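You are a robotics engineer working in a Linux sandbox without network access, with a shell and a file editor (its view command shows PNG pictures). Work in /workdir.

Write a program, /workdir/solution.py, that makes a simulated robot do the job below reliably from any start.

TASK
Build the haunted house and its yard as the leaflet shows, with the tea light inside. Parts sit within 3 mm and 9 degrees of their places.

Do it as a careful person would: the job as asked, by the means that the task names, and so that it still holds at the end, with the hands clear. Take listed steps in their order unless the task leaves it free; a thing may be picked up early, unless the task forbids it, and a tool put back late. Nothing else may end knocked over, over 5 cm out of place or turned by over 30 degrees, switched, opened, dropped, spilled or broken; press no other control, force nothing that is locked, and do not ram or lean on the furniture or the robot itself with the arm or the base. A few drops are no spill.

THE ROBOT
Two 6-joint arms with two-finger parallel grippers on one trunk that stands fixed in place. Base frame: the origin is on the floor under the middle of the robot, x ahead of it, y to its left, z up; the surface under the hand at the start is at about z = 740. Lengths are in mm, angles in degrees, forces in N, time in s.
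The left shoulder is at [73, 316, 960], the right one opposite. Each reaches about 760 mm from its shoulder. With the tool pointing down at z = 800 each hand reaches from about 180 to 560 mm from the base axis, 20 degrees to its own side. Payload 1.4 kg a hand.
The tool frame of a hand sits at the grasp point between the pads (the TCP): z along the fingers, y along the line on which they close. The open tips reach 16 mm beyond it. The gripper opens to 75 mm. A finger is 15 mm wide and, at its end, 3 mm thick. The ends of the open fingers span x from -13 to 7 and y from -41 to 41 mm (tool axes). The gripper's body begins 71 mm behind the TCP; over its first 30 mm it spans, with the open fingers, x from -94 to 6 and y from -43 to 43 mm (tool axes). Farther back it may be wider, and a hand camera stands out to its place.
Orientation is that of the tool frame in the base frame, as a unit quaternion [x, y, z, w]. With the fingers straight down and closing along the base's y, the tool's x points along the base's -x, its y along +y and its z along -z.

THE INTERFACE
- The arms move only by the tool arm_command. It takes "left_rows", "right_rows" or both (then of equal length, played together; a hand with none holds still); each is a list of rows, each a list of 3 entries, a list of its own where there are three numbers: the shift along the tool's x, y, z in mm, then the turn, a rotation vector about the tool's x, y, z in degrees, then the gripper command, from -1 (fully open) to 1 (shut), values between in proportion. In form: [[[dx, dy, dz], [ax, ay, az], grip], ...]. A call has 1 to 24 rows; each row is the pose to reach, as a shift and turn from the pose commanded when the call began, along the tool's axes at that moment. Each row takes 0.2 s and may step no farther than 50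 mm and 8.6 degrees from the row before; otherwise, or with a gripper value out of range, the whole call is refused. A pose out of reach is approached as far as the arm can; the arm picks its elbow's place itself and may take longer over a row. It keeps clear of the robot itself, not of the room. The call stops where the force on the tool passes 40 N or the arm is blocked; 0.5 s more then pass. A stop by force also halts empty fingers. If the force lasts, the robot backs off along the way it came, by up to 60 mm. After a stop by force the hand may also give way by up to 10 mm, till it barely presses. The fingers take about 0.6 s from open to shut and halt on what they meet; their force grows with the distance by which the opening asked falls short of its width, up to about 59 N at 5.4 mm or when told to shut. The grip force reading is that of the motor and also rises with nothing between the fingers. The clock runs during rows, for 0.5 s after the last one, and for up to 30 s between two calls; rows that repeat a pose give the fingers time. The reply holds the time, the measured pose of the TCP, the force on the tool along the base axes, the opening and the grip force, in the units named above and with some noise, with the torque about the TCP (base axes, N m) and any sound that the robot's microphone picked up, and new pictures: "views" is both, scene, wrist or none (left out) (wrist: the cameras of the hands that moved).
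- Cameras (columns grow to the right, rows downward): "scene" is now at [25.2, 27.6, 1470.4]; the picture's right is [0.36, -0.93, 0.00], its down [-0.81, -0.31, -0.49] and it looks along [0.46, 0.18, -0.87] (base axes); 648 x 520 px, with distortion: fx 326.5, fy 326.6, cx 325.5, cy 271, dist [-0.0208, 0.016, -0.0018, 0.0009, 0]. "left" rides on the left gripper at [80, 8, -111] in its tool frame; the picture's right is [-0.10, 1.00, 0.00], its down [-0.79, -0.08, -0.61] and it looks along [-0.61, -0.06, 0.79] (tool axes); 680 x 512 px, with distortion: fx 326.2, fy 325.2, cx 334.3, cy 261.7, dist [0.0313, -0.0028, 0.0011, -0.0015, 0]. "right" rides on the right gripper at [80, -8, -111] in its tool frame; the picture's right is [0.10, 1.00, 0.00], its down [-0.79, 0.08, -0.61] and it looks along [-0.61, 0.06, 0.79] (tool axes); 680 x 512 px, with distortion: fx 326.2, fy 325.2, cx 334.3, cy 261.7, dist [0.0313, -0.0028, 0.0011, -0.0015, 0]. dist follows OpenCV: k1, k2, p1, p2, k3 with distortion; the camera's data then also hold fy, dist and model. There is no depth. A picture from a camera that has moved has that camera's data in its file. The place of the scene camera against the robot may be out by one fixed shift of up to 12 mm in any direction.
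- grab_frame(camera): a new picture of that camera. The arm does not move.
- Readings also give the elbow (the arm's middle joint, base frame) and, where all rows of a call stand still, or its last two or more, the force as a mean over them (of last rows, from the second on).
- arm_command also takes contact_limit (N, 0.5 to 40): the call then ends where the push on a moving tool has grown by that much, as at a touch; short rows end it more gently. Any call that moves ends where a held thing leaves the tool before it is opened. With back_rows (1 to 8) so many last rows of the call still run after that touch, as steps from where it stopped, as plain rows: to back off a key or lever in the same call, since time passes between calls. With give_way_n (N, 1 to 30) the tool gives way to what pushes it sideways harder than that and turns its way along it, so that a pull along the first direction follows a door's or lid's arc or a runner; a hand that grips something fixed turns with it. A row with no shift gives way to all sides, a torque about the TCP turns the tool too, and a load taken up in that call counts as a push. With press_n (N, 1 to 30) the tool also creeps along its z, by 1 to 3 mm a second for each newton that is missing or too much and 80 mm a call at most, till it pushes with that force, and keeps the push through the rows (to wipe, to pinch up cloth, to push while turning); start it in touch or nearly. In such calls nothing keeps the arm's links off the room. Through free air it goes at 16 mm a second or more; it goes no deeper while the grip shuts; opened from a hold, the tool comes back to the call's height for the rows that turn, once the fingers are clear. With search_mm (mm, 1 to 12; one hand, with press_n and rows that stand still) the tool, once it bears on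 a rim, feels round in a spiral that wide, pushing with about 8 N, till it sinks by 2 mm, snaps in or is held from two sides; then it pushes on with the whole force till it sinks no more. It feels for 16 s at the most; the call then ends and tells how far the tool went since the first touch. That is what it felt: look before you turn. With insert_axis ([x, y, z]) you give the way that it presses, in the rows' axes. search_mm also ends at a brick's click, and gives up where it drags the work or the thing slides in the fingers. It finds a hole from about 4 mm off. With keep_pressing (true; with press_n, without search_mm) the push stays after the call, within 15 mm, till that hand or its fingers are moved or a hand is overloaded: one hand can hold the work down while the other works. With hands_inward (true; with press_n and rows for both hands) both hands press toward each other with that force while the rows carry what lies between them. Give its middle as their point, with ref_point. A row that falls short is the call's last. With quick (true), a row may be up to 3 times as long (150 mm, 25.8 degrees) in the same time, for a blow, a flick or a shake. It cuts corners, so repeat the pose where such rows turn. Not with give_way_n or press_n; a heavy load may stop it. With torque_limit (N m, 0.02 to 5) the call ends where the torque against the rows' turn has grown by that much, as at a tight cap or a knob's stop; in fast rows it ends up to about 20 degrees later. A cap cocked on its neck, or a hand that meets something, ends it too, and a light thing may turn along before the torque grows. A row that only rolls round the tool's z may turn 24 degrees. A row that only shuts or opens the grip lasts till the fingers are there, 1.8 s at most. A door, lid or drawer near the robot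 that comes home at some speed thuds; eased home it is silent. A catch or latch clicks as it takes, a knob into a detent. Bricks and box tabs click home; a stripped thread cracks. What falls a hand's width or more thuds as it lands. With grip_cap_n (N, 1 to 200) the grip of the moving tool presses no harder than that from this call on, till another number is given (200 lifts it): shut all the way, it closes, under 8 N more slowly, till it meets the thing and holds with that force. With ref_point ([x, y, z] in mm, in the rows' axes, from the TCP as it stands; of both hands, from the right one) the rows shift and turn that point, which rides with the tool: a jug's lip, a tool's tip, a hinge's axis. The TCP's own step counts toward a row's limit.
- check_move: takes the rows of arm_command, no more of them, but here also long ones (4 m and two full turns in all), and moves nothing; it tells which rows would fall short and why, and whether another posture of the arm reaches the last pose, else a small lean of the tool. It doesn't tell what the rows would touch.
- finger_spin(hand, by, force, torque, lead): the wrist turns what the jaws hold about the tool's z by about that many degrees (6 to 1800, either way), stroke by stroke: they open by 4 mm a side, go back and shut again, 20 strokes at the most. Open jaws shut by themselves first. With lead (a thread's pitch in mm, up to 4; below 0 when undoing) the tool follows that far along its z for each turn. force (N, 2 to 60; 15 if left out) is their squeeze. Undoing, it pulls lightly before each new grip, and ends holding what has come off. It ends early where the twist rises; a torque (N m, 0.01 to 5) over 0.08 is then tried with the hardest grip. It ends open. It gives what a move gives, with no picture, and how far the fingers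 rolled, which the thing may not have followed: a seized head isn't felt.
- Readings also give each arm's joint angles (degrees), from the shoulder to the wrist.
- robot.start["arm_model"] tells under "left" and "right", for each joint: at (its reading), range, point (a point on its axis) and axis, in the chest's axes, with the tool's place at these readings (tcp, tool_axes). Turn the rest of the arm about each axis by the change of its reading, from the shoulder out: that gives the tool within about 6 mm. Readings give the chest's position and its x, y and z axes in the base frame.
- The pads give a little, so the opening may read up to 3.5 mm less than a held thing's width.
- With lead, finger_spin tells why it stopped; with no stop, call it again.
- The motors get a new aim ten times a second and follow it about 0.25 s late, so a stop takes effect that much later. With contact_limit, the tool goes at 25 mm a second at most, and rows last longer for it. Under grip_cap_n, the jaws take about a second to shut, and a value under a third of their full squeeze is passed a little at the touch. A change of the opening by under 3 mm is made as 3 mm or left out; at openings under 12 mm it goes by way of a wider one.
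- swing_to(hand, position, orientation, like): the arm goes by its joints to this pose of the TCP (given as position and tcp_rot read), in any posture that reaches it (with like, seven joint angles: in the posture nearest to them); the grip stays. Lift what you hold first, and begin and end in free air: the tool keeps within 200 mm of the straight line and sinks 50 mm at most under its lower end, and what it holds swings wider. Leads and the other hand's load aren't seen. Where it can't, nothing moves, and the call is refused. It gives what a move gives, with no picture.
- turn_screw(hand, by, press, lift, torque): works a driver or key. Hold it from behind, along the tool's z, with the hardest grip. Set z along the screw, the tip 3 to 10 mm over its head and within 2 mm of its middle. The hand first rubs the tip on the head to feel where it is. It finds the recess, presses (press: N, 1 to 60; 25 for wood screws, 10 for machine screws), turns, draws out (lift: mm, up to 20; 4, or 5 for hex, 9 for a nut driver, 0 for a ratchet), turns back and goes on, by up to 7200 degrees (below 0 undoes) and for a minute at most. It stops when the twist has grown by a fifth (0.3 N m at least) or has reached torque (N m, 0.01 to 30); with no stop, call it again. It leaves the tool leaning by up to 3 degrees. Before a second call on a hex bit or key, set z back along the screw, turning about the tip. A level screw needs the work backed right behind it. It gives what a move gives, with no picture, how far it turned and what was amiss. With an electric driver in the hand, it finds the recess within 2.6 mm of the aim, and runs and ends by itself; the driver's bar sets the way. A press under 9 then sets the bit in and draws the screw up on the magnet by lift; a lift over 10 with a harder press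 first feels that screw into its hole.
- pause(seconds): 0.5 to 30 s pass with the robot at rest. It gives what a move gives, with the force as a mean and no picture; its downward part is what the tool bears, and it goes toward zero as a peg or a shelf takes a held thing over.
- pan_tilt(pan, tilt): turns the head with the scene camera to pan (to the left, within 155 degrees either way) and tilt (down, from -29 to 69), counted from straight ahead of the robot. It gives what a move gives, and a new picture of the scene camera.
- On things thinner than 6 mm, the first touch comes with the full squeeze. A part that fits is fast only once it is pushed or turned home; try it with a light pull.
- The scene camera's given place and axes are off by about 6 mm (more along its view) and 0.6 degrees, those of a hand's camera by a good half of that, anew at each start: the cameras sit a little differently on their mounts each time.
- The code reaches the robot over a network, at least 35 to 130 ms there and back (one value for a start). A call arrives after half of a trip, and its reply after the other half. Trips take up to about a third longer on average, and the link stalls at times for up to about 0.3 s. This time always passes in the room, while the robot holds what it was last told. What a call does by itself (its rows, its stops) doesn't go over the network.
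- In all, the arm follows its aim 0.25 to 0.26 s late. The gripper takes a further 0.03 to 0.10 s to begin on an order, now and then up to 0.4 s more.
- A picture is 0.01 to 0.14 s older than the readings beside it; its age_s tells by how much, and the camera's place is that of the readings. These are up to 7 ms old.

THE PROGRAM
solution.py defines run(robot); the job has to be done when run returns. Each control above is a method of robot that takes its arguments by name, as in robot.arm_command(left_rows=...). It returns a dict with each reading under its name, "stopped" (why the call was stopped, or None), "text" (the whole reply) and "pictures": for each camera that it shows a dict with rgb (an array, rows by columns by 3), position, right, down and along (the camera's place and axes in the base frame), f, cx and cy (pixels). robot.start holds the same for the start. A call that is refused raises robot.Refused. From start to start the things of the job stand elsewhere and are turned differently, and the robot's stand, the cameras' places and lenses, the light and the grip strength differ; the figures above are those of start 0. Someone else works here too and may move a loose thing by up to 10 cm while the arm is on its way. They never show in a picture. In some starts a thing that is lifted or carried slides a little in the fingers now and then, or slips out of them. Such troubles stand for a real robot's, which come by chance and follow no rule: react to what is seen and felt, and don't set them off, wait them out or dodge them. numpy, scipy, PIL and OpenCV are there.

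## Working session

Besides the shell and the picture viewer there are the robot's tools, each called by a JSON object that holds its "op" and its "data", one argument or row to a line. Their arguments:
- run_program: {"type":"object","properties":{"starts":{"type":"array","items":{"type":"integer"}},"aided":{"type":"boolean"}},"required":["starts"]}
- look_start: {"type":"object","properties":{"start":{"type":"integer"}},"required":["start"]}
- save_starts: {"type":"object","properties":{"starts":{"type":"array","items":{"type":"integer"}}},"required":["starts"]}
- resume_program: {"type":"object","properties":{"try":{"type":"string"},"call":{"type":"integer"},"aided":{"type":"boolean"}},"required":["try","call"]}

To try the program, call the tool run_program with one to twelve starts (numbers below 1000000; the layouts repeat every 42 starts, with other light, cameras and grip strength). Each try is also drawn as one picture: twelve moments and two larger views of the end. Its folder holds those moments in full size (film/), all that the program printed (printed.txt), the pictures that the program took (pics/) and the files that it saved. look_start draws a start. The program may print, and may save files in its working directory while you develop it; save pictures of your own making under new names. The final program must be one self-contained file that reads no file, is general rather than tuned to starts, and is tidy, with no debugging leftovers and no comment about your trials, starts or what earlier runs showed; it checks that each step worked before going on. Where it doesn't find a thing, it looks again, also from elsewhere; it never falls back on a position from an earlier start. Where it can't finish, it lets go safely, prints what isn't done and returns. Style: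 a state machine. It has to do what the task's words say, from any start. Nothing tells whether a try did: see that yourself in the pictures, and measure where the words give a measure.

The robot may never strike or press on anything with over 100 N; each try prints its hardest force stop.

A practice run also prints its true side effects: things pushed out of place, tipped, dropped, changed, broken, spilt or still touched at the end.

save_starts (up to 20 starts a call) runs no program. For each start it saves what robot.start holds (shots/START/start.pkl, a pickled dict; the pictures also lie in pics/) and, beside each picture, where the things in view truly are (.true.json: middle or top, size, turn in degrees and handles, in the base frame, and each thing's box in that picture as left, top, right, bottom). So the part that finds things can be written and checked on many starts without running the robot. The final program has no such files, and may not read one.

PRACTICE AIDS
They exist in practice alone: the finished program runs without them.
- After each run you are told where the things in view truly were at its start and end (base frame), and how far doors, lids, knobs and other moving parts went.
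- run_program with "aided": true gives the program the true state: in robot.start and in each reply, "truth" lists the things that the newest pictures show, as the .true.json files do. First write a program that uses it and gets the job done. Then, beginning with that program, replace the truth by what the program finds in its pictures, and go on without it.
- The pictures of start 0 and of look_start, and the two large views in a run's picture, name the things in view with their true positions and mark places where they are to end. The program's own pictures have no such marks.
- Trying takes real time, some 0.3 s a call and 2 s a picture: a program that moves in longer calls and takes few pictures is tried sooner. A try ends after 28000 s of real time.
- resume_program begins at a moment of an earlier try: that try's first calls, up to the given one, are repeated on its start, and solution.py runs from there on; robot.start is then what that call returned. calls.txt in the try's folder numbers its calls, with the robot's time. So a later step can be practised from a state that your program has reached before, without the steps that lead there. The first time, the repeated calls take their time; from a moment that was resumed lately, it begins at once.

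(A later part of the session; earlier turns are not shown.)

```bash
cd /workdir/dev; cat src/20_models.py src/25_bodies.py src/30_belief.py
```

```text
# --------------------------------------------------------------------------
# The kit: every piece is a few extruded outlines
# --------------------------------------------------------------------------

TABLE_Z, BOARD, THICK, TAB, SLOT = 740.0, 12.0, 4.0, 7.7, 4.6


class Prism:
    """An outline with holes, extruded from `low` to `high` along the z of its frame.

    Cut edges are burnt dark. `face` tells how the faces look: "dark", "light" (lighter than
    anything seen in their holes), "lit" (lighter than all around), "painted" or "hidden".
    """

    CELL = 0.5

    def __init__(self, outline, low, high, face="painted", holes=(), frame=None, step=2.0, burnt=True):
        self.outline = np.asarray(outline, float)
        self.holes = [np.asarray(h, float)[::-1] for h in holes]
        self.low, self.high, self.face, self.burnt = low, high, face, burnt
        self.frame = np.eye(4) if frame is None else frame
        rims = [self._rim(self.outline, step)] + [self._rim(h, 2.0) for h in self.holes]
        self.points, self.normals, self.lengths = (np.concatenate(x) for x in zip(*rims))
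        self.in_hole = np.arange(len(self.points)) >= len(rims[0][0])
        self.box = np.array([np.r_[self.outline.min(0), low], np.r_[self.outline.max(0), high]])
        self.origin = self.box[0, :2] - 30
        size = np.int32((self.box[1, :2] + 30 - self.origin) / self.CELL)
        solid = np.zeros(size[::-1], np.uint8)
        cv2.fillPoly(solid, [np.int32(np.round((self.outline - self.origin) / self.CELL * 16))], 1, shift=4)
        self.field = self.CELL * (cv2.distanceTransform(1 - solid, cv2.DIST_L2, 5)
                                  - cv2.distanceTransform(solid, cv2.DIST_L2, 5) + solid)

    @staticmethod
    def _rim(corners, step):
        points, normals, lengths = [], [], []
        for a, b in zip(corners, np.roll(corners, -1, 0)):
            length = norm(b - a)
            if length < 1.2:
                continue
            along = (b - a) / length
            count = max(1, round((length - 1.5) / step))
            at = 0.75 + (np.arange(count) + 0.5) * (length - 1.5) / count
            points += list(a + at[:, None] * along)
            normals += [(along[1], -along[0])] * count
            lengths += [length / count] * count
        return np.array(points), np.array(normals), np.array(lengths)

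    def distance(self, points):
        """Signed distance of points given in the prism's frame."""
        cells = (points[..., :2] - self.origin) / self.CELL
        kept = np.clip(cells, 0, np.array(self.field.shape[::-1]) - 1.0)
        index = np.int32(kept + 0.5)
        side = self.field[index[..., 1], index[..., 0]] + 0.8 * self.CELL * norm(cells - kept)
        level = np.maximum(self.low - points[..., 2], points[..., 2] - self.high)
        return np.where((side > 0) & (level > 0), np.hypot(side, level), np.maximum(side, level))

    def hides(self, points, eye, margin):
        """Which of the points lie behind this prism, seen from the eye (all in its frame)."""
        first, last = ray_in_box(points, eye, self.box + [[-margin], [margin]])
        hit = np.flatnonzero(first < last)
        hidden = np.zeros(len(points), bool)
        at = first[hit, None] + (last - first)[hit, None] * np.linspace(0.02, 0.98, 16)
        probes = points[hit, None] + at[..., None] * (eye - points[hit])[:, None]
        hidden[hit] = self.distance(probes).min(1) < margin
        return hidden

    def edges(self, eye):
        """Edges facing the eye: points, tangents, way to the brighter side, whether that is known, length."""
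        facing = ((eye[:2] - self.points) * self.normals).sum(1) > 0
        out = np.c_[self.normals, np.zeros(len(facing))]
        along = np.cross((0, 0, 1.0), out)
        found = []
        for level, up in ((self.low, -1.0), (self.high, 1.0)):
            points = np.c_[self.points, np.full(len(facing), level)]
            if (eye[2] - level) * up <= 0:
                keep, bright, known = facing & ~self.in_hole, np.tile((0, 0, up), (len(out), 1)), self.burnt
            elif self.face == "dark":
                keep, bright, known = ~facing, out, True
            else:
                keep, bright = np.ones_like(facing), -out
                known = (facing & self.burnt) | (self.in_hole & (self.face == "light")) | (self.face == "lit")
            known = np.broadcast_to(known, keep.shape)
            found.append((points[keep], along[keep], bright[keep], known[keep], self.lengths[keep]))
        sides = unit(np.roll(self.outline, -1, 0) - self.outline) @ [[0, -1], [1, 0]]
        before = np.roll(sides, 1, 0)
        sight = eye[:2] - self.outline
        convex = before[:, 0] * sides[:, 1] - before[:, 1] * sides[:, 0] > 0
        grazed = np.flatnonzero(convex & ((sight * sides).sum(1) * (sight * before).sum(1) < 0))
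        count = max(3, round((self.high - self.low) / 2))
        for part in (np.arange(count) + 1) / (count + 1):
            n = len(grazed)
            found.append((np.c_[self.outline[grazed], np.full(n, self.low + part * (self.high - self.low))],
                          np.tile((0, 0, 1.0), (n, 1)), np.c_[(sides + before)[grazed], np.zeros(n)],
                          np.full(n, self.burnt), np.full(n, 2.0)))
        return [np.concatenate(x) for x in zip(*found)]


def ray_in_box(points, eye, box):
    """The stretch of each way from a point (0) to the eye (1) that lies in a box."""
    way = eye - points
    way = np.where(abs(way) < 1e-9, 1e-9, way)
    a, b = (box[0] - points) / way, (box[1] - points) / way
    return np.maximum(np.minimum(a, b).max(-1), 0), np.minimum(np.maximum(a, b).min(-1), 1)


def mirrored(half):
    """A closed outline from its right half, listed from the bottom up."""
    return list(half) + [(-x, z) for x, z in reversed(half) if x > 1e-6]


def arc(x, y, rx, ry, first, last, count):
    return [(x + rx * math.cos(a), y + ry * math.sin(a)) for a in np.radians(np.linspace(first, last, count))]


def circle(x, y, r, count=24):
    return arc(x, y, r, r, 0, 360 - 360 / count, count)


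def oblong(x, y, width, depth):
    return [(x + i * width / 2, y + j * depth / 2) for i, j in ((-1, -1), (1, -1), (1, 1), (-1, 1))]


def tab(half):
    return [(half - 1.5, 0), (half, 1.5), (half, TAB)]


def slit(x, mouth, end):
    """A cross-lap slit with a flared mouth, from left to right."""
    flare = mouth + math.copysign(2.3, end - mouth)
    return [(x - 3.6, mouth), (x - 2.3, flare), (x - 2.3, end), (x + 2.3, end), (x + 2.3, flare), (x + 3.6, mouth)]


def plate(outline, face="painted", holes=()):
    """An upright plate: x along it, y across it, z up from its foot."""
    return [Prism(outline, -THICK / 2, THICK / 2, face, holes, turn(0, 90))]


def gable(half_tab, holes):
    return plate(mirrored(tab(half_tab) + slit(42, TAB, 42.7) + [
        (54, TAB), (54, 77.7), (35.8, 93.9), (39.2, 97.7), (39, 99.8), (29.7, 108.1), (27.6, 108.2),
        (24.2, 104.2), (3.4, 122.7), (2.3, 120.7), (2.3, 110.7)]), holes=holes)


SHAPES = {
    "wall": plate(mirrored(tab(19) + [(54, TAB), (54, 77.7)] + slit(42, 77.7, 42.4)[::-1])),
    "door gable": gable(23, [[(-10.7, 13.5), (10.7, 13.5)] + arc(0, 44.5, 10.7, 10.7, 0, 180, 7)]),
    "window gable": gable(15, [circle(0, 85.7, 9.2, 14)]),
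    "ridge": plate([(-63.5, 0)] + slit(-52, 0, 10.8) + slit(32, 0, 10.8) + [(63.5, 0), (63.5, 39)]
                   + slit(52, 39, 27.2)[::-1]
                   + [p for x in (30.8, 16.5, 2.2, -12.1) for p in ((x + 4.3, 39), (x, 44.5), (x - 4.3, 39))]
                   + [(-26, 39), (-26, 56.6), (-23, 56.6), (-23, 63), (-47, 63), (-47, 56.6), (-44, 56.6),
                      (-44, 39), (-63.5, 39)]),
    "bat": plate(mirrored(slit(0, 0, 11.8)[3:] + [
        (8.3, 0), (11, 11.4), (19.4, 9.2), (23.4, 16), (31.8, 15), (36.8, 24.4), (28.2, 36.6), (16.4, 37.8),
        (9.2, 31.4), (7.2, 42), (3, 35.8)]), "dark"),
    "forked tree": plate(mirrored(tab(10) + [
        (15.5, TAB), (9.4, 20.5), (9.4, 57.5), (24, 77), (32, 83), (34.3, 86.5), (32, 89.5), (25, 87), (25, 109),
        (21, 111), (17.5, 109), (17, 80), (6.5, 65.5), (3.8, 65), (2.3, 62), (2.3, 37.5)]), "dark"),
    "tall tree": plate(mirrored(slit(0, 0, 30.5)[3:] + [
        (16.5, 0), (9.5, 16), (9.5, 68), (20, 79.5), (30, 81), (32, 84.5), (29.5, 87.5), (19, 85.5), (8.6, 76),
        (6.4, 91), (19.3, 106.5), (18, 110.5), (14.7, 110.3), (5.6, 100), (3.6, 122)]), "dark"),
    "fence": plate(mirrored(tab(27.2) + [(36.5, TAB)] + [
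        p for x in (32, 19.2, 6.4) for p in ((x + 4.5, 39), (x + 4.5, 40.7), (x, 46.7), (x - 4.5, 40.7), (x - 4.5, 39))])),
    "ghost": plate(mirrored(tab(12) + [(18.5, TAB), (16.2, 35), (25, 42), (26, 45.5), (23, 48.5), (14.7, 45.3)]
                            + arc(0, 51.5, 14.5, 14.5, 0, 90, 6))),
    "pumpkin": plate(mirrored(tab(15.7) + arc(7, 25, 18, 19, -55, 90, 9) + [(3.3, 43.6), (3.3, 52)])),
    "gravestone": plate(mirrored(tab(7.5) + [(13.5, TAB)] + arc(0, 34.2, 13.5, 13.5, 0, 90, 6))),
}

HOUSE = (-35.0, 42.0)
BASE_SLOTS = [(-35, 84, 30.6, SLOT), (-35, 0, 46.6, SLOT), (-77, 42, SLOT, 38.6), (7, 42, SLOT, 38.6),
              (74, 55, 20.6, SLOT), (48, -18, 15.6, SLOT), (92, -18, 15.6, SLOT), (22, -58, 32, SLOT),
              (70, -96, 55, SLOT), (-70, -96, 55, SLOT), (-85, -52, 24.6, SLOT)]
SHAPES["base"] = [Prism(oblong(0, 0, 228, 220), -BOARD, 0, "light",
                        [oblong(*s) for s in BASE_SLOTS] + [circle(*HOUSE, 20.3)], step=6)]

ROOF_SLOPE, DORMER = 41.63, 16.0
SHAPES["roof board"] = [  # x down the slope from the slots' middle, z up from the underside
    Prism([(-32.1, -52)] + [p for y in np.arange(-45.5, 46, 13) for p in arc(36.9, y, 6.5, 6.5, -90, 60, 6)]
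          + [(36.9, 52), (-32.1, 52)], 0, THICK, "dark", [oblong(0, y, 15.6, SLOT) for y in (-42, 42)]),
    Prism(oblong(1, 0, 26, 24), THICK, THICK + DORMER, "hidden"),
    Prism(oblong(1, 0, 23, 21), THICK + DORMER, THICK + DORMER + 0.1, "lit")]
SHAPES["tea light"] = [Prism(circle(0, 0, 19, 32), 0, 18, "lit", burnt=False),
                       Prism(circle(0, 0, 4.5, 10), 18, 37, "hidden")]
SHAPES["rack"] = [Prism(oblong(0, 0, 260, 290), -BOARD, 0, step=6)]


@lru_cache(maxsize=None)
def kind_of(name):
    return next(kind for kind in SHAPES if kind in name)


def skin_of(kind):
    """Points on a piece's edges."""
    return np.concatenate([apply(prism.frame, np.c_[rim, np.full(len(rim), level)])
                           for prism in SHAPES[kind] for level in (prism.low, prism.high)
                           for rim in (prism.outline, prism.points[~prism.in_hole][::2])])


SKINS = {kind: skin_of(kind) for kind in SHAPES}


# --------------------------------------------------------------------------
# The room that the robot takes up
# --------------------------------------------------------------------------


class Hull:
    """A convex solid, given by its corners."""

    def __init__(self, corners, spacing):
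        self.corners = np.array(corners, float)
        hull = ConvexHull(self.corners)
        self.planes = np.unique(hull.equations.round(4), axis=0)
        dense = []
        for a, b, c in self.corners[hull.simplices]:
            n = int(max(norm(b - a), norm(c - a), norm(c - b)) * 3 / spacing) + 1
            dense += [a + (b - a) * i / n + (c - a) * j / n for i in range(n + 1) for j in range(n + 1 - i)]
        dense = np.array(dense)
        skin, far = list(self.corners), norm(dense[:, None] - self.corners).min(1)
        while far.max() > 0.7 * spacing:
            skin.append(dense[far.argmax()])
            far = np.minimum(far, norm(dense - skin[-1]))
        self.skin = np.array(skin)

    def distance(self, points):
        return (points @ self.planes[:, :3].T + self.planes[:, 3]).max(-1)

    def hides(self, points, eye, margin):
        here = points @ self.planes[:, :3].T + self.planes[:, 3] - margin
        there = self.planes[:, :3] @ eye + self.planes[:, 3] - margin
        cut = here / np.where(here == there, 1e-9, here - there)
        first = np.where(here > 0, np.where(there > 0, 2, cut), 0).max(1)
        return first < np.where((here <= 0) & (there > 0), cut, 1).min(1)


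def block(x, y, z):
    return [(i, j, k) for i in x for j in y for k in z]


FINGER_CUTS = [block((-5, 6.5), (0, 2.5), (15.5,)), block((-22, 6.5), (0, 6), (-9,)),
               block((-58, 6.5), (0, 23), (-52,)), block((-94, 6.5), (0, 29), (-71,))]
FINGER = [Hull(a + b, spacing) for a, b, spacing in zip(FINGER_CUTS, FINGER_CUTS[1:], (5, 9, 13))]
HOUSING = [Hull(block((-94, 6), (-46, 46), (-101, -66)), 14),
           Hull([(x, y, z) for x, y in circle(-44, 0, 36, 8) for z in (-175, -101)], 20)]
CAMERA_BOX = block((-15, 15), (-15, 15), (-28, 2))
CAMERA = {hand: [Hull(apply(camera_mount(hand), CAMERA_BOX), 12),
                 Hull(block((-10,), (-6, 8), (-140, -124)) + list(apply(camera_mount(hand), block((-8, 8), (-8, 8), (-14,)))), 16)]
          for hand in SIDE}


def hand_solids(hand, opening):
    """The hand's solids, each with its frame in the tool's."""
    jaws = [np.diag([1.0, side, 1, 1]) @ shift(y=opening / 2) for side in (1, -1)]
    return [(hull, jaw) for jaw in jaws for hull in FINGER] + [(hull, np.eye(4)) for hull in HOUSING + CAMERA[hand]]


@lru_cache(maxsize=64)
def hand_skin(hand, opening):
    return np.concatenate([apply(frame, hull.skin) for hull, frame in hand_solids(hand, opening)])


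ARM_BALLS = ([(1, (0, 0, z), 42) for z in (0, 55, 110, 165, 215)] + [(2, (0, 0, 0), 55), (2, (-55, 0, 15), 55)]
             + [(2, (-60, 0, z), 42) for z in (70, 115, 160, 200)] + [(3, (0, 0, 0), 48), (3, (0, 0, 36), 48), (3, (-58, 0, 70), 44), (4, (0, 0, 0), 42)])
ARM_RADII = np.array([radius for _, _, radius in ARM_BALLS], float)


def arm_balls(frames):
    return np.stack([apply(frames[link], [point])[..., 0, :] for link, point, _ in ARM_BALLS], -2)
# --------------------------------------------------------------------------
# What is known: one Kalman filter over the arms' errors and the things' poses
# --------------------------------------------------------------------------

ARM_ERRORS = {  # block: spread before anything is seen
    "stand": [2.5, 2.5, 1.5, 0.2, 0.2, 0.3],
    "zero": [0.7, 1.0, 1.0, 2.0, 2.0, 3.0],
    "gain": [0.15, 0.3, 0.2, 0.25, 0.25, 0.15],
    "sag": [0.1, 0.15, 0.4, 0.5],
    "wobble": [0.04, 0.04, 0.05, 0.15, 0.1, 0.12],
    "mount": [2.3, 2.0, 4.5, 0.3, 0.3, 0.3],
}
MIDDLE_POSTURE = np.array([0, 40, 70, 60, 90, 0.0])
BACKLASH = 0.125


@dataclass
class Thing:
    kind: str
    parent: str  # a thing, a hand or None for the room
    nominal: np.ndarray


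@dataclass
class ArmState:
    reading: np.ndarray = None
    joints: np.ndarray = None
    opening: float = FULL_OPENING
    force: np.ndarray = None
    play: float = 0.0  # how far the first joint's link trails its motor


class Belief:
    def __init__(self):
        self.blocks, self.x, self.P = {}, np.zeros(0), np.zeros((0, 0))
        self.things, self.keep_out = {}, []
        self.arms = {hand: ArmState() for hand in SIDE}
        for hand in SIDE:
            for block, spread in ARM_ERRORS.items():
                self.restart((hand, block), spread)
        self.restart(("scene", "mount"), [7, 7, 10, 0.6, 0.6, 0.6])

    def restart(self, key, spread):
        if key not in self.blocks:
            self.blocks[key] = np.arange(len(spread)) + len(self.x)
            self.x, self.P = np.pad(self.x, (0, len(spread))), np.pad(self.P, (0, len(spread)))
        at = self.blocks[key]
        self.x[at] = self.P[at] = self.P[:, at] = 0
        self.P[at, at] = np.square(spread)

    def loosen(self, name, spread, frame=np.eye(4)):
        """Allow for a small move of a thing, along and about the axes of a frame within it."""
        at = self.blocks[name]
        moves = untwist(frame @ twist(0.01 * np.diag(spread)) @ inv(frame)) * 100
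        self.P[np.ix_(at, at)] += moves.T @ moves

    def spread(self, name):
        at = self.blocks[name]
        return np.sqrt(self.P[at, at])

    def put(self, name, parent, pose, spread):
        """Believe a thing to be at a pose in its parent's frame."""
        self.things[name] = Thing(kind_of(name), parent, pose)
        self.restart(name, spread)

    def attach(self, name, parent, spread):
        self.put(name, parent, inv(self.pose(parent)) @ self.pose(name), spread)

    def children(self, parent):
        return [name for name, thing in self.things.items() if thing.parent == parent]

    def read(self, reply):
        for hand, arm in self.arms.items():
            if hand + "_position" not in reply:
                continue
            reading = shift(*reply[hand + "_position"])
            reading[:3, :3] = Rotation.from_quat(reply[hand + "_tcp_rot"]).as_matrix()
            joints = np.delete(np.array(reply[hand + "_joint angles"], float), 2)
            if arm.joints is not None:
                self._follow(hand, joints - arm.joints)
            arm.reading, arm.joints = reading, joints
            arm.opening = reply[hand + "_grip_width"]
            arm.force = np.array(reply[hand + "_contact_force"], float)

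    def _follow(self, hand, moved):
        """A moving arm takes up its backlash and forgets its last small errors."""
        arm = self.arms[hand]
        arm.play = float(np.clip(arm.play - moved[0], -BACKLASH, BACKLASH))
        kept = np.exp(-np.maximum(abs(moved) - 0.1, 0) / 3 - max(norm(moved) - 0.2, 0) / 25)
        at = self.blocks[hand, "wobble"]
        self.x[at] *= kept
        self.P[at] *= kept[:, None]
        self.P[:, at] *= kept
        self.P[at, at] += (1 - kept**2) * np.square(ARM_ERRORS["wobble"])

    def joint_errors(self, hand, q, x, play):
        part = {block: x[..., self.blocks[hand, block]] for block in ARM_ERRORS}
        errors = part["zero"] + part["wobble"] + part["gain"] * np.radians(q - MIDDLE_POSTURE)
        errors[..., 0] += play
        errors[..., 1:5] += part["sag"] * hand_weight_torques(hand, q)
        return errors

    def stand(self, hand, x):
        shoulder = shift(*SHOULDER * (1, SIDE[hand], 1))
        return shoulder @ twist(x[..., self.blocks[hand, "stand"]]) @ inv(shoulder)

    def correction(self, hand, q, x=None, play=0.0):
        """The pose that turns a tool reading at this posture into the tool's true pose."""
        x = self.x if x is None else x
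        return self.stand(hand, x) @ forward(hand, q + self.joint_errors(hand, q, x, play)) @ inv(forward(hand, q))

    def tools(self, hand, postures):
        """Where the tool truly is when the joints read so."""
        return self.stand(hand, self.x) @ forward(hand, postures + self.joint_errors(hand, postures, self.x, 0.0))

    def postures(self, hand, tools):
        """About what the joints read when the tool is truly at these poses."""
        return backward(hand, inv(self.stand(hand, self.x)) @ tools) - self.x[self.blocks[hand, "zero"]]

    def posture(self, hand, tool):
        """Just what they read at one pose."""
        q = self.postures(hand, tool)
        return q + self.x[self.blocks[hand, "zero"]] - self.joint_errors(hand, q, self.x, self.arms[hand].play)

    def pose(self, name, x=None):
        """True pose of a thing or a tool in the room; rows of states give an array of poses."""
        x = self.x if x is None else x
        if name is None:
            return np.eye(4)
        if name in SIDE:
            arm = self.arms[name]
            return self.correction(name, arm.joints, x, arm.play) @ arm.reading
        return self.pose(self.things[name].parent, x) @ self.local(name, x)

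    def local(self, name, x=None):
        return self.things[name].nominal @ twist((self.x if x is None else x)[..., self.blocks[name]])

    def mount(self, hand, x=None):
        return camera_mount(hand) @ twist((self.x if x is None else x)[..., self.blocks[hand, "mount"]])

    def camera(self, picture, x=None):
        x = self.x if x is None else x
        if picture.camera in SIDE:
            return self.pose(picture.camera, x) @ self.mount(picture.camera, x)
        return picture.given @ twist(x[..., self.blocks["scene", "mount"]])

    def predict(self, relation):
        """A pose that depends on the state: its value, Jacobian and covariance."""
        poses = relation(np.vstack([self.x, self.x + 1e-3 * np.eye(len(self.x))]))
        H = untwist(inv(poses[0]) @ poses[1:]).T / 1e-3
        return poses[0], H, H @ self.P @ H.T + np.diag([1e-3] * 3 + [1e-4] * 3)

    def learn(self, relation, H, prior, found, posterior):
        """Take over the pose and covariance that a measurement gave for a relation."""
        gain = self.P @ H.T @ inv(prior)
        for _ in range(3):
            self.x = self.x + gain @ untwist(inv(relation(self.x)) @ found)
        self.P = self.P - gain @ (prior - posterior) @ gain.T
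        self.P = (self.P + self.P.T) / 2
```

```bash
cd /workdir/dev; cat src/35_room.py src/40_vision.py
```

```text
# --------------------------------------------------------------------------
# The room at one moment: what is in the way of a hand or of a camera
# --------------------------------------------------------------------------

FAR = 30.0  # clearances are not told apart beyond this
ROBOT_BOXES = np.array([[(-90, -450, 790), (170, 450, 866)], [(-70, -30, 860), (10, 50, 1600)]], float)
HOME = np.array([-8, -5, 100, 62, 90, -8.0])
PARKED = np.array([-45, -10, 100, 70, 90, 0.0])


def box_distance(points, box):
    beyond = np.maximum(box[0] - points, points - box[1])
    return norm(np.maximum(beyond, 0)) + np.minimum(beyond.max(-1), 0)


class Room:
    def __init__(self, belief):
        self.belief = belief
        self.poses = {name: belief.pose(name) for name in belief.things}
        self.tools = {hand: belief.pose(hand) for hand in SIDE}
        self.postures = {hand: arm.joints for hand, arm in belief.arms.items()}
        self.openings = {hand: arm.opening for hand, arm in belief.arms.items()}
        self.loads = {hand: belief.children(hand) for hand in SIDE}
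        self.keep_out = list(belief.keep_out)

    def suppose(self, hand, tool, opening=None):
        """Imagine a hand, with its load, at another pose."""
        for name in self.loads[hand]:
            self.poses[name] = tool @ inv(self.tools[hand]) @ self.poses[name]
        self.tools[hand], self.postures[hand] = tool, np.nan_to_num(self.belief.postures(hand, tool))
        self.openings[hand] = self.openings[hand] if opening is None else opening
        return self

    def with_poses(self, poses):
        room = copy.copy(self)
        room.poses = self.poses | poses
        return room

    def lying_on(self, board):
        """The loose things that lie on a board."""
        size = SHAPES[kind_of(board)][0].box[1, :2]
        return [name for name in LOOSE if self.belief.things[name].parent is None
                and (abs((inv(self.poses[board]) @ self.poses[name])[:2, 3]) < size).all()]

    def moved(self, board, pose):
        """The room after a board has moved, with what is on it."""
        move = pose @ inv(self.poses[board])
        return self.with_poses({name: move @ self.poses[name]
                                for name in [board, *self.belief.children(board), *self.lying_on(board)]})

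    def emptied(self):
        """The room with nothing in the hands."""
        room = copy.copy(self)
        room.loads = {hand: [] for hand in SIDE}
        return room

    def solids(self, skip=()):
        return [(name, prism, pose @ prism.frame) for name, pose in self.poses.items() if name not in skip
                for prism in SHAPES[kind_of(name)]]

    def distances(self, points, skip=()):
        """Distance of each point (n, 3) to the things and to the table."""
        least = np.minimum(points[:, 2] - TABLE_Z, FAR)
        for _, prism, frame in self.solids(skip):
            corners = apply(frame, block(*prism.box.T))
            low, high = corners.min(0) - FAR, corners.max(0) + FAR
            near = np.flatnonzero(points[:, 2] < high[2])
            near = near[((points[near] > low) & (points[near] < high)).all(1)]
            least[near] = np.minimum(least[near], prism.distance(apply(inv(frame), points[near])))
        return least

    def skin(self, hand, opening):
        """Points on a hand and its load, in the tool's frame."""
        return np.concatenate([hand_skin(hand, round(opening))] + [
            apply(inv(self.tools[hand]) @ self.poses[name], SKINS[kind_of(name)]) for name in self.loads[hand]])

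    def balls(self, hand, tools):
        return arm_balls(links(hand, np.nan_to_num(self.belief.postures(hand, tools))))

    def clearance(self, hand, tools, opening=None, skip=(), alone=False, rough=False):
        """Least room round an arm, its hand and its load, for each of an array of tool poses."""
        opening = self.openings[hand] if opening is None else opening
        skin = self.skin(hand, opening)
        skip = [*skip, *self.loads[hand], *(self.loads[OTHER[hand]] if alone else ())]
        points = apply(tools, skin[::3] if rough else skin)
        least = self.distances(points.reshape(-1, 3), skip).reshape(points.shape[:2]).min(1)
        few = points[:, ::1 if rough else 3]
        balls = self.balls(hand, tools)
        boxes = [(np.eye(4), box) for box in ROBOT_BOXES] + self.keep_out
        for frame, box in boxes:
            least = np.minimum(least, box_distance(apply(inv(frame), few), box).min(1))
        for frame, box in boxes + [(frame, prism.box) for _, prism, frame in self.solids(skip)]:
            least = np.minimum(least, (box_distance(apply(inv(frame), balls[:, 2:]), box) - ARM_RADII[2:]).min(1))
        own = norm(few[:, :, None] - balls[:, None, :10]) - ARM_RADII[:10] + 10
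        least = np.minimum(least, own.min((1, 2)))
        return least if alone else np.minimum(least, self._from_other_arm(hand, few, balls))

    def from_other_arm(self, hand, tools):
        return self._from_other_arm(hand, apply(tools, self.skin(hand, self.openings[hand])[::3]), self.balls(hand, tools))

    def _from_other_arm(self, hand, points, balls):
        other = OTHER[hand]
        theirs = arm_balls(links(other, self.postures[other]))
        apart = norm(balls[:, :, None] - theirs) - ARM_RADII[:, None] - ARM_RADII
        least = np.minimum(apart.min((1, 2)), (norm(points[:, :, None] - theirs) - ARM_RADII).min((1, 2)))
        for hull, frame in hand_solids(other, self.openings[other]):
            back = inv(self.tools[other] @ frame)
            least = np.minimum(least, hull.distance(apply(back, points)).min(1))
            least = np.minimum(least, (hull.distance(apply(back, balls)) - ARM_RADII).min(1))
        return least - 10

    def hidden(self, points, eye, camera, skip=(), snug=()):
        """Which points an eye does not see. Things in `snug` may touch the points."""
        hidden = np.zeros(len(points), bool)
        for name, prism, frame in self.solids(skip):
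            back = inv(frame)
            hidden |= prism.hides(apply(back, points), apply(back, [eye])[0], -0.35 if name in snug else 1.0)
        for box in ROBOT_BOXES[:1]:
            hidden |= np.less(*ray_in_box(points, eye, box))
        for hand in SIDE:
            for hull, frame in hand_solids(hand, self.openings[hand])[:-2 if hand == camera else None]:
                back = inv(self.tools[hand] @ frame)
                hidden |= hull.hides(apply(back, points), apply(back, [eye])[0], 1.0 if hand == camera else 2.5)
            balls = arm_balls(links(hand, self.postures[hand])) - eye
            ways = points - eye
            along = np.clip(ways @ balls.T / (ways**2).sum(1)[:, None], 0, 1)
            hidden |= (norm(along[..., None] * ways[:, None] - balls) < ARM_RADII).any(1)
        return hidden

    def edges_seen(self, name, view, camera, lens):
        """The edges of a thing that a camera at the pose `view` shows."""
        pose = self.poses[name]
        edges = facing_edges(SHAPES[kind_of(name)], (inv(pose) @ view)[:3, 3])
        points = apply(inv(view) @ pose, edges.points)
        edges = edges[lens.shows(lens.project(points)) & (points[:, 2] > 30)]
        snug = [self.belief.things[name].parent, *BOARDS]
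        return edges[~self.hidden(apply(pose, edges.points), view[:3, 3], camera, [name], snug)]

    def route(self, hand, goal, rng, margin=14.0):
        """Postures that lead to the goal with room to spare, or None."""
        ends = np.array([self.postures[hand], goal])
        tools = self.belief.tools(hand, ends)
        at_ends = self.clearance(hand, tools)

        def free(a, b):
            count = int(way_length(hand, a, b) / 14) + 2
            way = self.belief.tools(hand, a + np.linspace(0, 1, count)[:, None] * (b - a))
            need = np.minimum(margin, np.min([at_ends[i] - 2 + 0.15 * gap(tools[i], way)[0] for i in (0, 1)], 0))
            return all((self.clearance(hand, way[k::3]) >= need[k::3]).all() for k in range(min(3, count)))

        nodes = [*ends, HOME]
        for q, tool in zip(ends, tools):
            nodes += [q - (0, lift, 0, 0, 0, 0) for lift in (7, 18, 35)]
            nodes += [self.belief.postures(hand, T) for T in (shift(z=40) @ tool, shift(z=100) @ tool, tool @ shift(z=-50))]
        known = {}
        for _ in range(4):
            nodes = nodes[:2] + [q for q in nodes[2:] if slack(q) > 0.5]
            way = lazy_search(np.array(nodes), free, known)
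            if way is not None:
                return [nodes[i] for i in way[1:]]
            more = ends[rng.integers(0, 2, 40)] + rng.normal(0, 18, (40, 6)) - (0, 15, 0, 0, 0, 0)
            more = more[slack(more) > 2]
            nodes += list(more[self.clearance(hand, self.belief.tools(hand, more)) > margin][:8])
        return None


def way_length(hand, a, b):
    """About how far the hand's farthest point goes between two postures."""
    distances, angles = gap(*(lambda way: (way[:-1], way[1:]))(forward(hand, a + np.linspace(0, 1, 5)[:, None] * (b - a))))
    return distances.sum() + 1.5 * angles.sum()


def lazy_search(nodes, free, known, most=40):
    """Shortest way from node 0 to node 1; only the links that it would use are checked."""
    lengths = norm((nodes[:, None] - nodes) * (1, 1, 1, 0.6, 0.6, 0.4)) + 5
    for _ in range(most):
        for (i, j), is_free in known.items():
            lengths[i, j] = lengths[j, i] = lengths[i, j] if is_free else np.inf
        costs, before = dijkstra(lengths, indices=0, return_predecessors=True)
        if np.isinf(costs[1]):
            return None
        way = [1]
        while way[0] != 0:
            way.insert(0, before[way[0]])
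        for link in (tuple(sorted(pair)) for pair in zip(way, way[1:])):
            if link not in known:
                known[link] = free(nodes[link[0]], nodes[link[1]])
            if not known[link]:
                break
        else:
            return way
    return None
# --------------------------------------------------------------------------
# Seeing: the models' edges are fitted to the edges in a picture
# --------------------------------------------------------------------------


class Lens:
    def __init__(self, data):
        self.focal = np.array([data["f"], data.get("fy", data["f"])], float)
        self.centre = np.array([data["cx"], data["cy"]], float)
        self.dist = np.array(data.get("dist", np.zeros(5)), float)
        self.size = np.array(data["rgb"].shape[1::-1])

    def project(self, points):
        """Pixels of points given in the camera's frame."""
        depth = np.maximum(points[..., 2], 1.0)
        x, y = np.clip(points[..., 0] / depth, -2, 2), np.clip(points[..., 1] / depth, -2, 2)
        k1, k2, p1, p2, k3 = self.dist
        r = x * x + y * y
        radial = 1 + r * (k1 + r * (k2 + r * k3))
        return self.centre + self.focal * np.stack([x * radial + 2 * p1 * x * y + p2 * (r + 2 * x * x),
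                                                    y * radial + p1 * (r + 2 * y * y) + 2 * p2 * x * y], -1)

    def shows(self, pixels, border=5):
        return ((pixels > border) & (pixels < self.size - 1 - border)).all(-1)


class Picture(Lens):
    def __init__(self, camera, data):
        super().__init__(data)
        self.camera = camera
        u, _, v = np.linalg.svd(np.array([data["right"], data["down"], data["along"]], float).T)
        self.given = shift(*data["position"])
        self.given[:3, :3] = u @ v
        self.rgb = cv2.GaussianBlur(np.asarray(data["rgb"], np.float32), (0, 0), 0.7)
        self.light = (self.rgb.mean(2) + self.rgb.max(2)) / 2
        self._maps = {}

    def sample(self, image, pixels):
        pixels = pixels.astype(np.float32)
        return cv2.remap(image, pixels[..., 0], pixels[..., 1], cv2.INTER_CUBIC, borderMode=cv2.BORDER_REPLICATE)

    def edge_maps(self, blur):
        """Nearness to an edge: eight maps by the way it brightens, eight for colour edges of either way."""
        if not self._maps:
            level = cv2.GaussianBlur(self.light, (0, 0), 2) + 40
            dx, dy = (cv2.Sobel(np.dstack([self.light, self.rgb]), -1, *d, scale=1 / 8) / level[..., None]
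                      for d in ((1, 0), (0, 1)))
            maps = []
            for angle in np.radians(np.arange(0, 180, 45)):
                across = dx * math.cos(angle) + dy * math.sin(angle)
                clean = abs(across) - 0.8 * abs(dy * math.cos(angle) - dx * math.sin(angle))
                maps.append((clean[..., 0] * (across[..., 0] > 0), clean[..., 0] * (across[..., 0] < 0),
                             clean[..., 1:].max(2)))
            order = [m[k] for k in (0, 1, 2) for m in maps]
            self._maps[0] = [np.uint8(np.clip(m / 0.06 - 0.2, 0, 1) * 255) for m in order]
        if blur not in self._maps:
            disc = cv2.getStructuringElement(cv2.MORPH_ELLIPSE, (2 * (blur // 2) + 1,) * 2)
            near = [cv2.GaussianBlur(cv2.dilate(m, disc), (0, 0), blur / 2) for m in self._maps[0]]
            near = [cv2.addWeighted(m, 0.5, cv2.blur(m, (6 * blur + 15,) * 2), -0.3, 80) for m in near]
            self._maps[blur] = np.array(near + near[8:])
        return self._maps[blur]


@dataclass
class Edges:
    """Sample points on a model's edges, in the model's frame."""
    points: np.ndarray
    tangents: np.ndarray
    bright: np.ndarray
    known: np.ndarray
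    lengths: np.ndarray

    def __getitem__(self, keep):
        return Edges(*(values[keep] for values in vars(self).values()))

    def __len__(self):
        return len(self.points)

    @staticmethod
    def join(several):
        return Edges(*(np.concatenate(x) for x in zip(*(vars(e).values() for e in several))))

    def moved(self, T):
        R = T[:3, :3].T
        return Edges(apply(T, self.points), self.tangents @ R, self.bright @ R, self.known, self.lengths)

    def in_picture(self, lens, T):
        """Pixels, unit normals toward the brighter side, and weights by length in the picture."""
        pixels = lens.project(apply(T, self.points))
        along = (lens.project(apply(T, self.points + 0.1 * self.tangents)) - pixels) * 10
        normals = unit(along @ [[0, 1], [-1, 0]])
        side = ((lens.project(apply(T, self.points + 0.1 * self.bright)) - pixels) * normals).sum(-1)
        return pixels, normals * np.where(side < 0, -1, 1)[..., None], np.minimum(norm(along) * self.lengths / 3, 1.5)


def facing_edges(shape, eye):
    """A shape's edges that the shape itself does not hide from an eye in its frame."""
    edges = Edges.join([Edges(*prism.edges(apply(inv(prism.frame), [eye])[0])).moved(prism.frame)
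                        for prism in shape if prism.face != "hidden"])
    for prism in shape:
        back = inv(prism.frame)
        edges = edges[~prism.hides(apply(back, edges.points), apply(back, [eye])[0], -0.35)]
    return edges


def finger_edges(opening):
    """The outlines of the two fingertips as the hand's own camera sees them, in the tool's frame."""
    rows = []
    for side in (1, -1):
        for a, b, bright in (((6.5, 2.3, 13), (6.5, 5.6, -9), (0, 1, 0)), ((-5.4, 0, 12.8), (-30, 0, -20.4), (0, -1, 0)),
                             ((6.5, 0.5, 14.5), (6.5, 1.7, 14.5), (0, 0, 1))):
            a, b = (np.multiply(np.add(p, (0, opening / 2, 0)), (1, side, 1)) for p in (a, b))
            for part in np.linspace(0, 1, max(4, int(norm(b - a) / 2))):
                rows.append((a + part * (b - a), unit(b - a), np.multiply(bright, (1.0, side, 1)), True, 2.0))
    return Edges(*(np.array(x) for x in zip(*rows)))


def edge_scores(picture, edges, poses, blur, most=160):
    """How well the edges lie on the picture's, for each of an array of poses (model in camera)."""
    edges = edges[np.unique(np.linspace(0, len(edges) - 1, most).astype(int))]
    maps, scores = picture.edge_maps(blur), []
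    for some in np.array_split(poses, 1 + len(poses) // 500):
        alike = some if np.ptp(some[:, :3, :3], axis=0).max() > 0.4 else some[:1]
        _, normals, weights = edges.in_picture(picture, alike)
        bins = np.int32(np.round(np.arctan2(normals[..., 1], normals[..., 0]) / (math.pi / 4))) % 8 + 8 * ~edges.known
        pixels = picture.project(apply(some, edges.points))
        index = np.int32(np.clip(pixels, 0, picture.size - 1) + 0.49)
        found = (maps[bins, index[..., 1], index[..., 0]] - 80.0) / 127 * picture.shows(pixels, 1)
        scores.append((found * weights).sum(1) / weights.sum(1))
    return np.concatenate(scores)


def pixel_jacobian(picture, edges, T):
    """Pixels per unit of a twist of the model, shaped (point, 2, 6)."""
    moved = picture.project(apply(T @ twist(np.vstack([np.zeros(6), 0.01 * np.eye(6)])), edges.points))
    return np.moveaxis(moved[1:] - moved[0], 0, -1) / 0.01


def coarse_fit(picture, edges, T, prior, rng):
    """The twist, within the prior's spread, that brings the edges near the picture's."""
    J = pixel_jacobian(picture, edges, T)
    doubt = math.sqrt(np.einsum("nia,ab,nib->n", J, prior, J).mean())
    best, spread, unlikely = np.zeros(6), 1.7 * prior, inv(prior)
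    for blur in (b for b in (8, 4, 2, 2) if doubt > 0.55 * b):
        tries = rng.multivariate_normal(best, spread, int(np.clip(25 * doubt**2, 500, 5000)), method="eigh")
        tries[0] = best
        scores = edge_scores(picture, edges, T @ twist(tries), blur)
        scores -= 0.003 * np.einsum("na,ab,nb->n", tries, unlikely, tries)
        best = tries[np.argmax(scores)]
        spread = inv(unlikely + np.einsum("nia,nib->ab", J, J) / len(edges) / (0.45 * blur)**2)
        doubt = min(doubt, 2.0 * blur)
    return best


@dataclass
class Fit:
    pose: np.ndarray  # model in camera
    covariance: np.ndarray
    share: float  # of the expected edges that were found
    amount: float  # of edge that was found
    surprise: float  # squared distance from what was expected, in standard deviations
    found: bool = False
    lesson: tuple = ()  # what the belief needs to learn from it

    def __bool__(self):
        return bool(self.found)


def edge_offsets(picture, edges, pixels, normals, reach):
    """For each sample the places of the two clearest edges along its normal, and their clearness."""
    steps = np.arange(-reach - 1, reach + 1.01, 0.5)
    probes = pixels[:, None] + steps[:, None] * normals[:, None]
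    light, colour = picture.sample(picture.light, probes), picture.sample(picture.rgb, probes)
    slope = np.where(edges.known[:, None], light[:, 2:] - light[:, :-2], norm(colour[:, 2:] - colour[:, :-2]) / 1.5)
    clear = slope / (light.mean(1, keepdims=True) + 40)
    before, here, after = slope[:, :-2], slope[:, 1:-1], slope[:, 2:]
    peaks = np.where((here >= before) & (here > after), clear[:, 1:-1], 0)
    places = steps[2:-2] + 0.25 * (before - after) / np.minimum(before - 2 * here + after, -1e-6)
    order = np.argsort(-peaks, 1)[:, :2]
    peaks = np.take_along_axis(peaks, order, 1)
    peaks[:, 1] *= peaks[:, 1] > 0.35 * peaks[:, 0]
    return np.take_along_axis(places, order, 1), np.clip(peaks / 0.04 - 0.7, 0, 1) * picture.shows(pixels, 3)[:, None]


def fine_fit(picture, edges, T, prior, start):
    """Robust least squares of the edge distances, from the twist `start` on."""
    d, unlikely = start.copy(), inv(prior)
    for reach, width in ((4, 1.5), (3, 0.8), (2.5, 0.6)):
        pixels, normals, weights = edges.in_picture(picture, T @ twist(d))
        J = np.einsum("ni,nia->na", normals, pixel_jacobian(picture, edges, T @ twist(d)))
        places, clear = edge_offsets(picture, edges, pixels, normals, reach)
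        step = np.zeros(6)
        for _ in range(6):
            misses = places - (J @ step)[:, None]
            belief = clear / (1 + (misses / width)**2)**1.5
            pick = np.arange(len(edges)), belief.argmax(1)
            w = weights * belief[pick] / (0.35 + weights.sum() / 300)
            information = (J.T * w) @ J
            step = np.linalg.solve(information + unlikely, (J.T * w) @ places[pick] - unlikely @ d)
        d = untwist(twist(d) @ twist(step))
    amount = (weights * clear[pick] * (abs(misses[pick]) < 1.2)).sum()
    return Fit(T @ twist(d), inv(information + unlikely), amount / weights.sum(), amount, d @ unlikely @ d)
```

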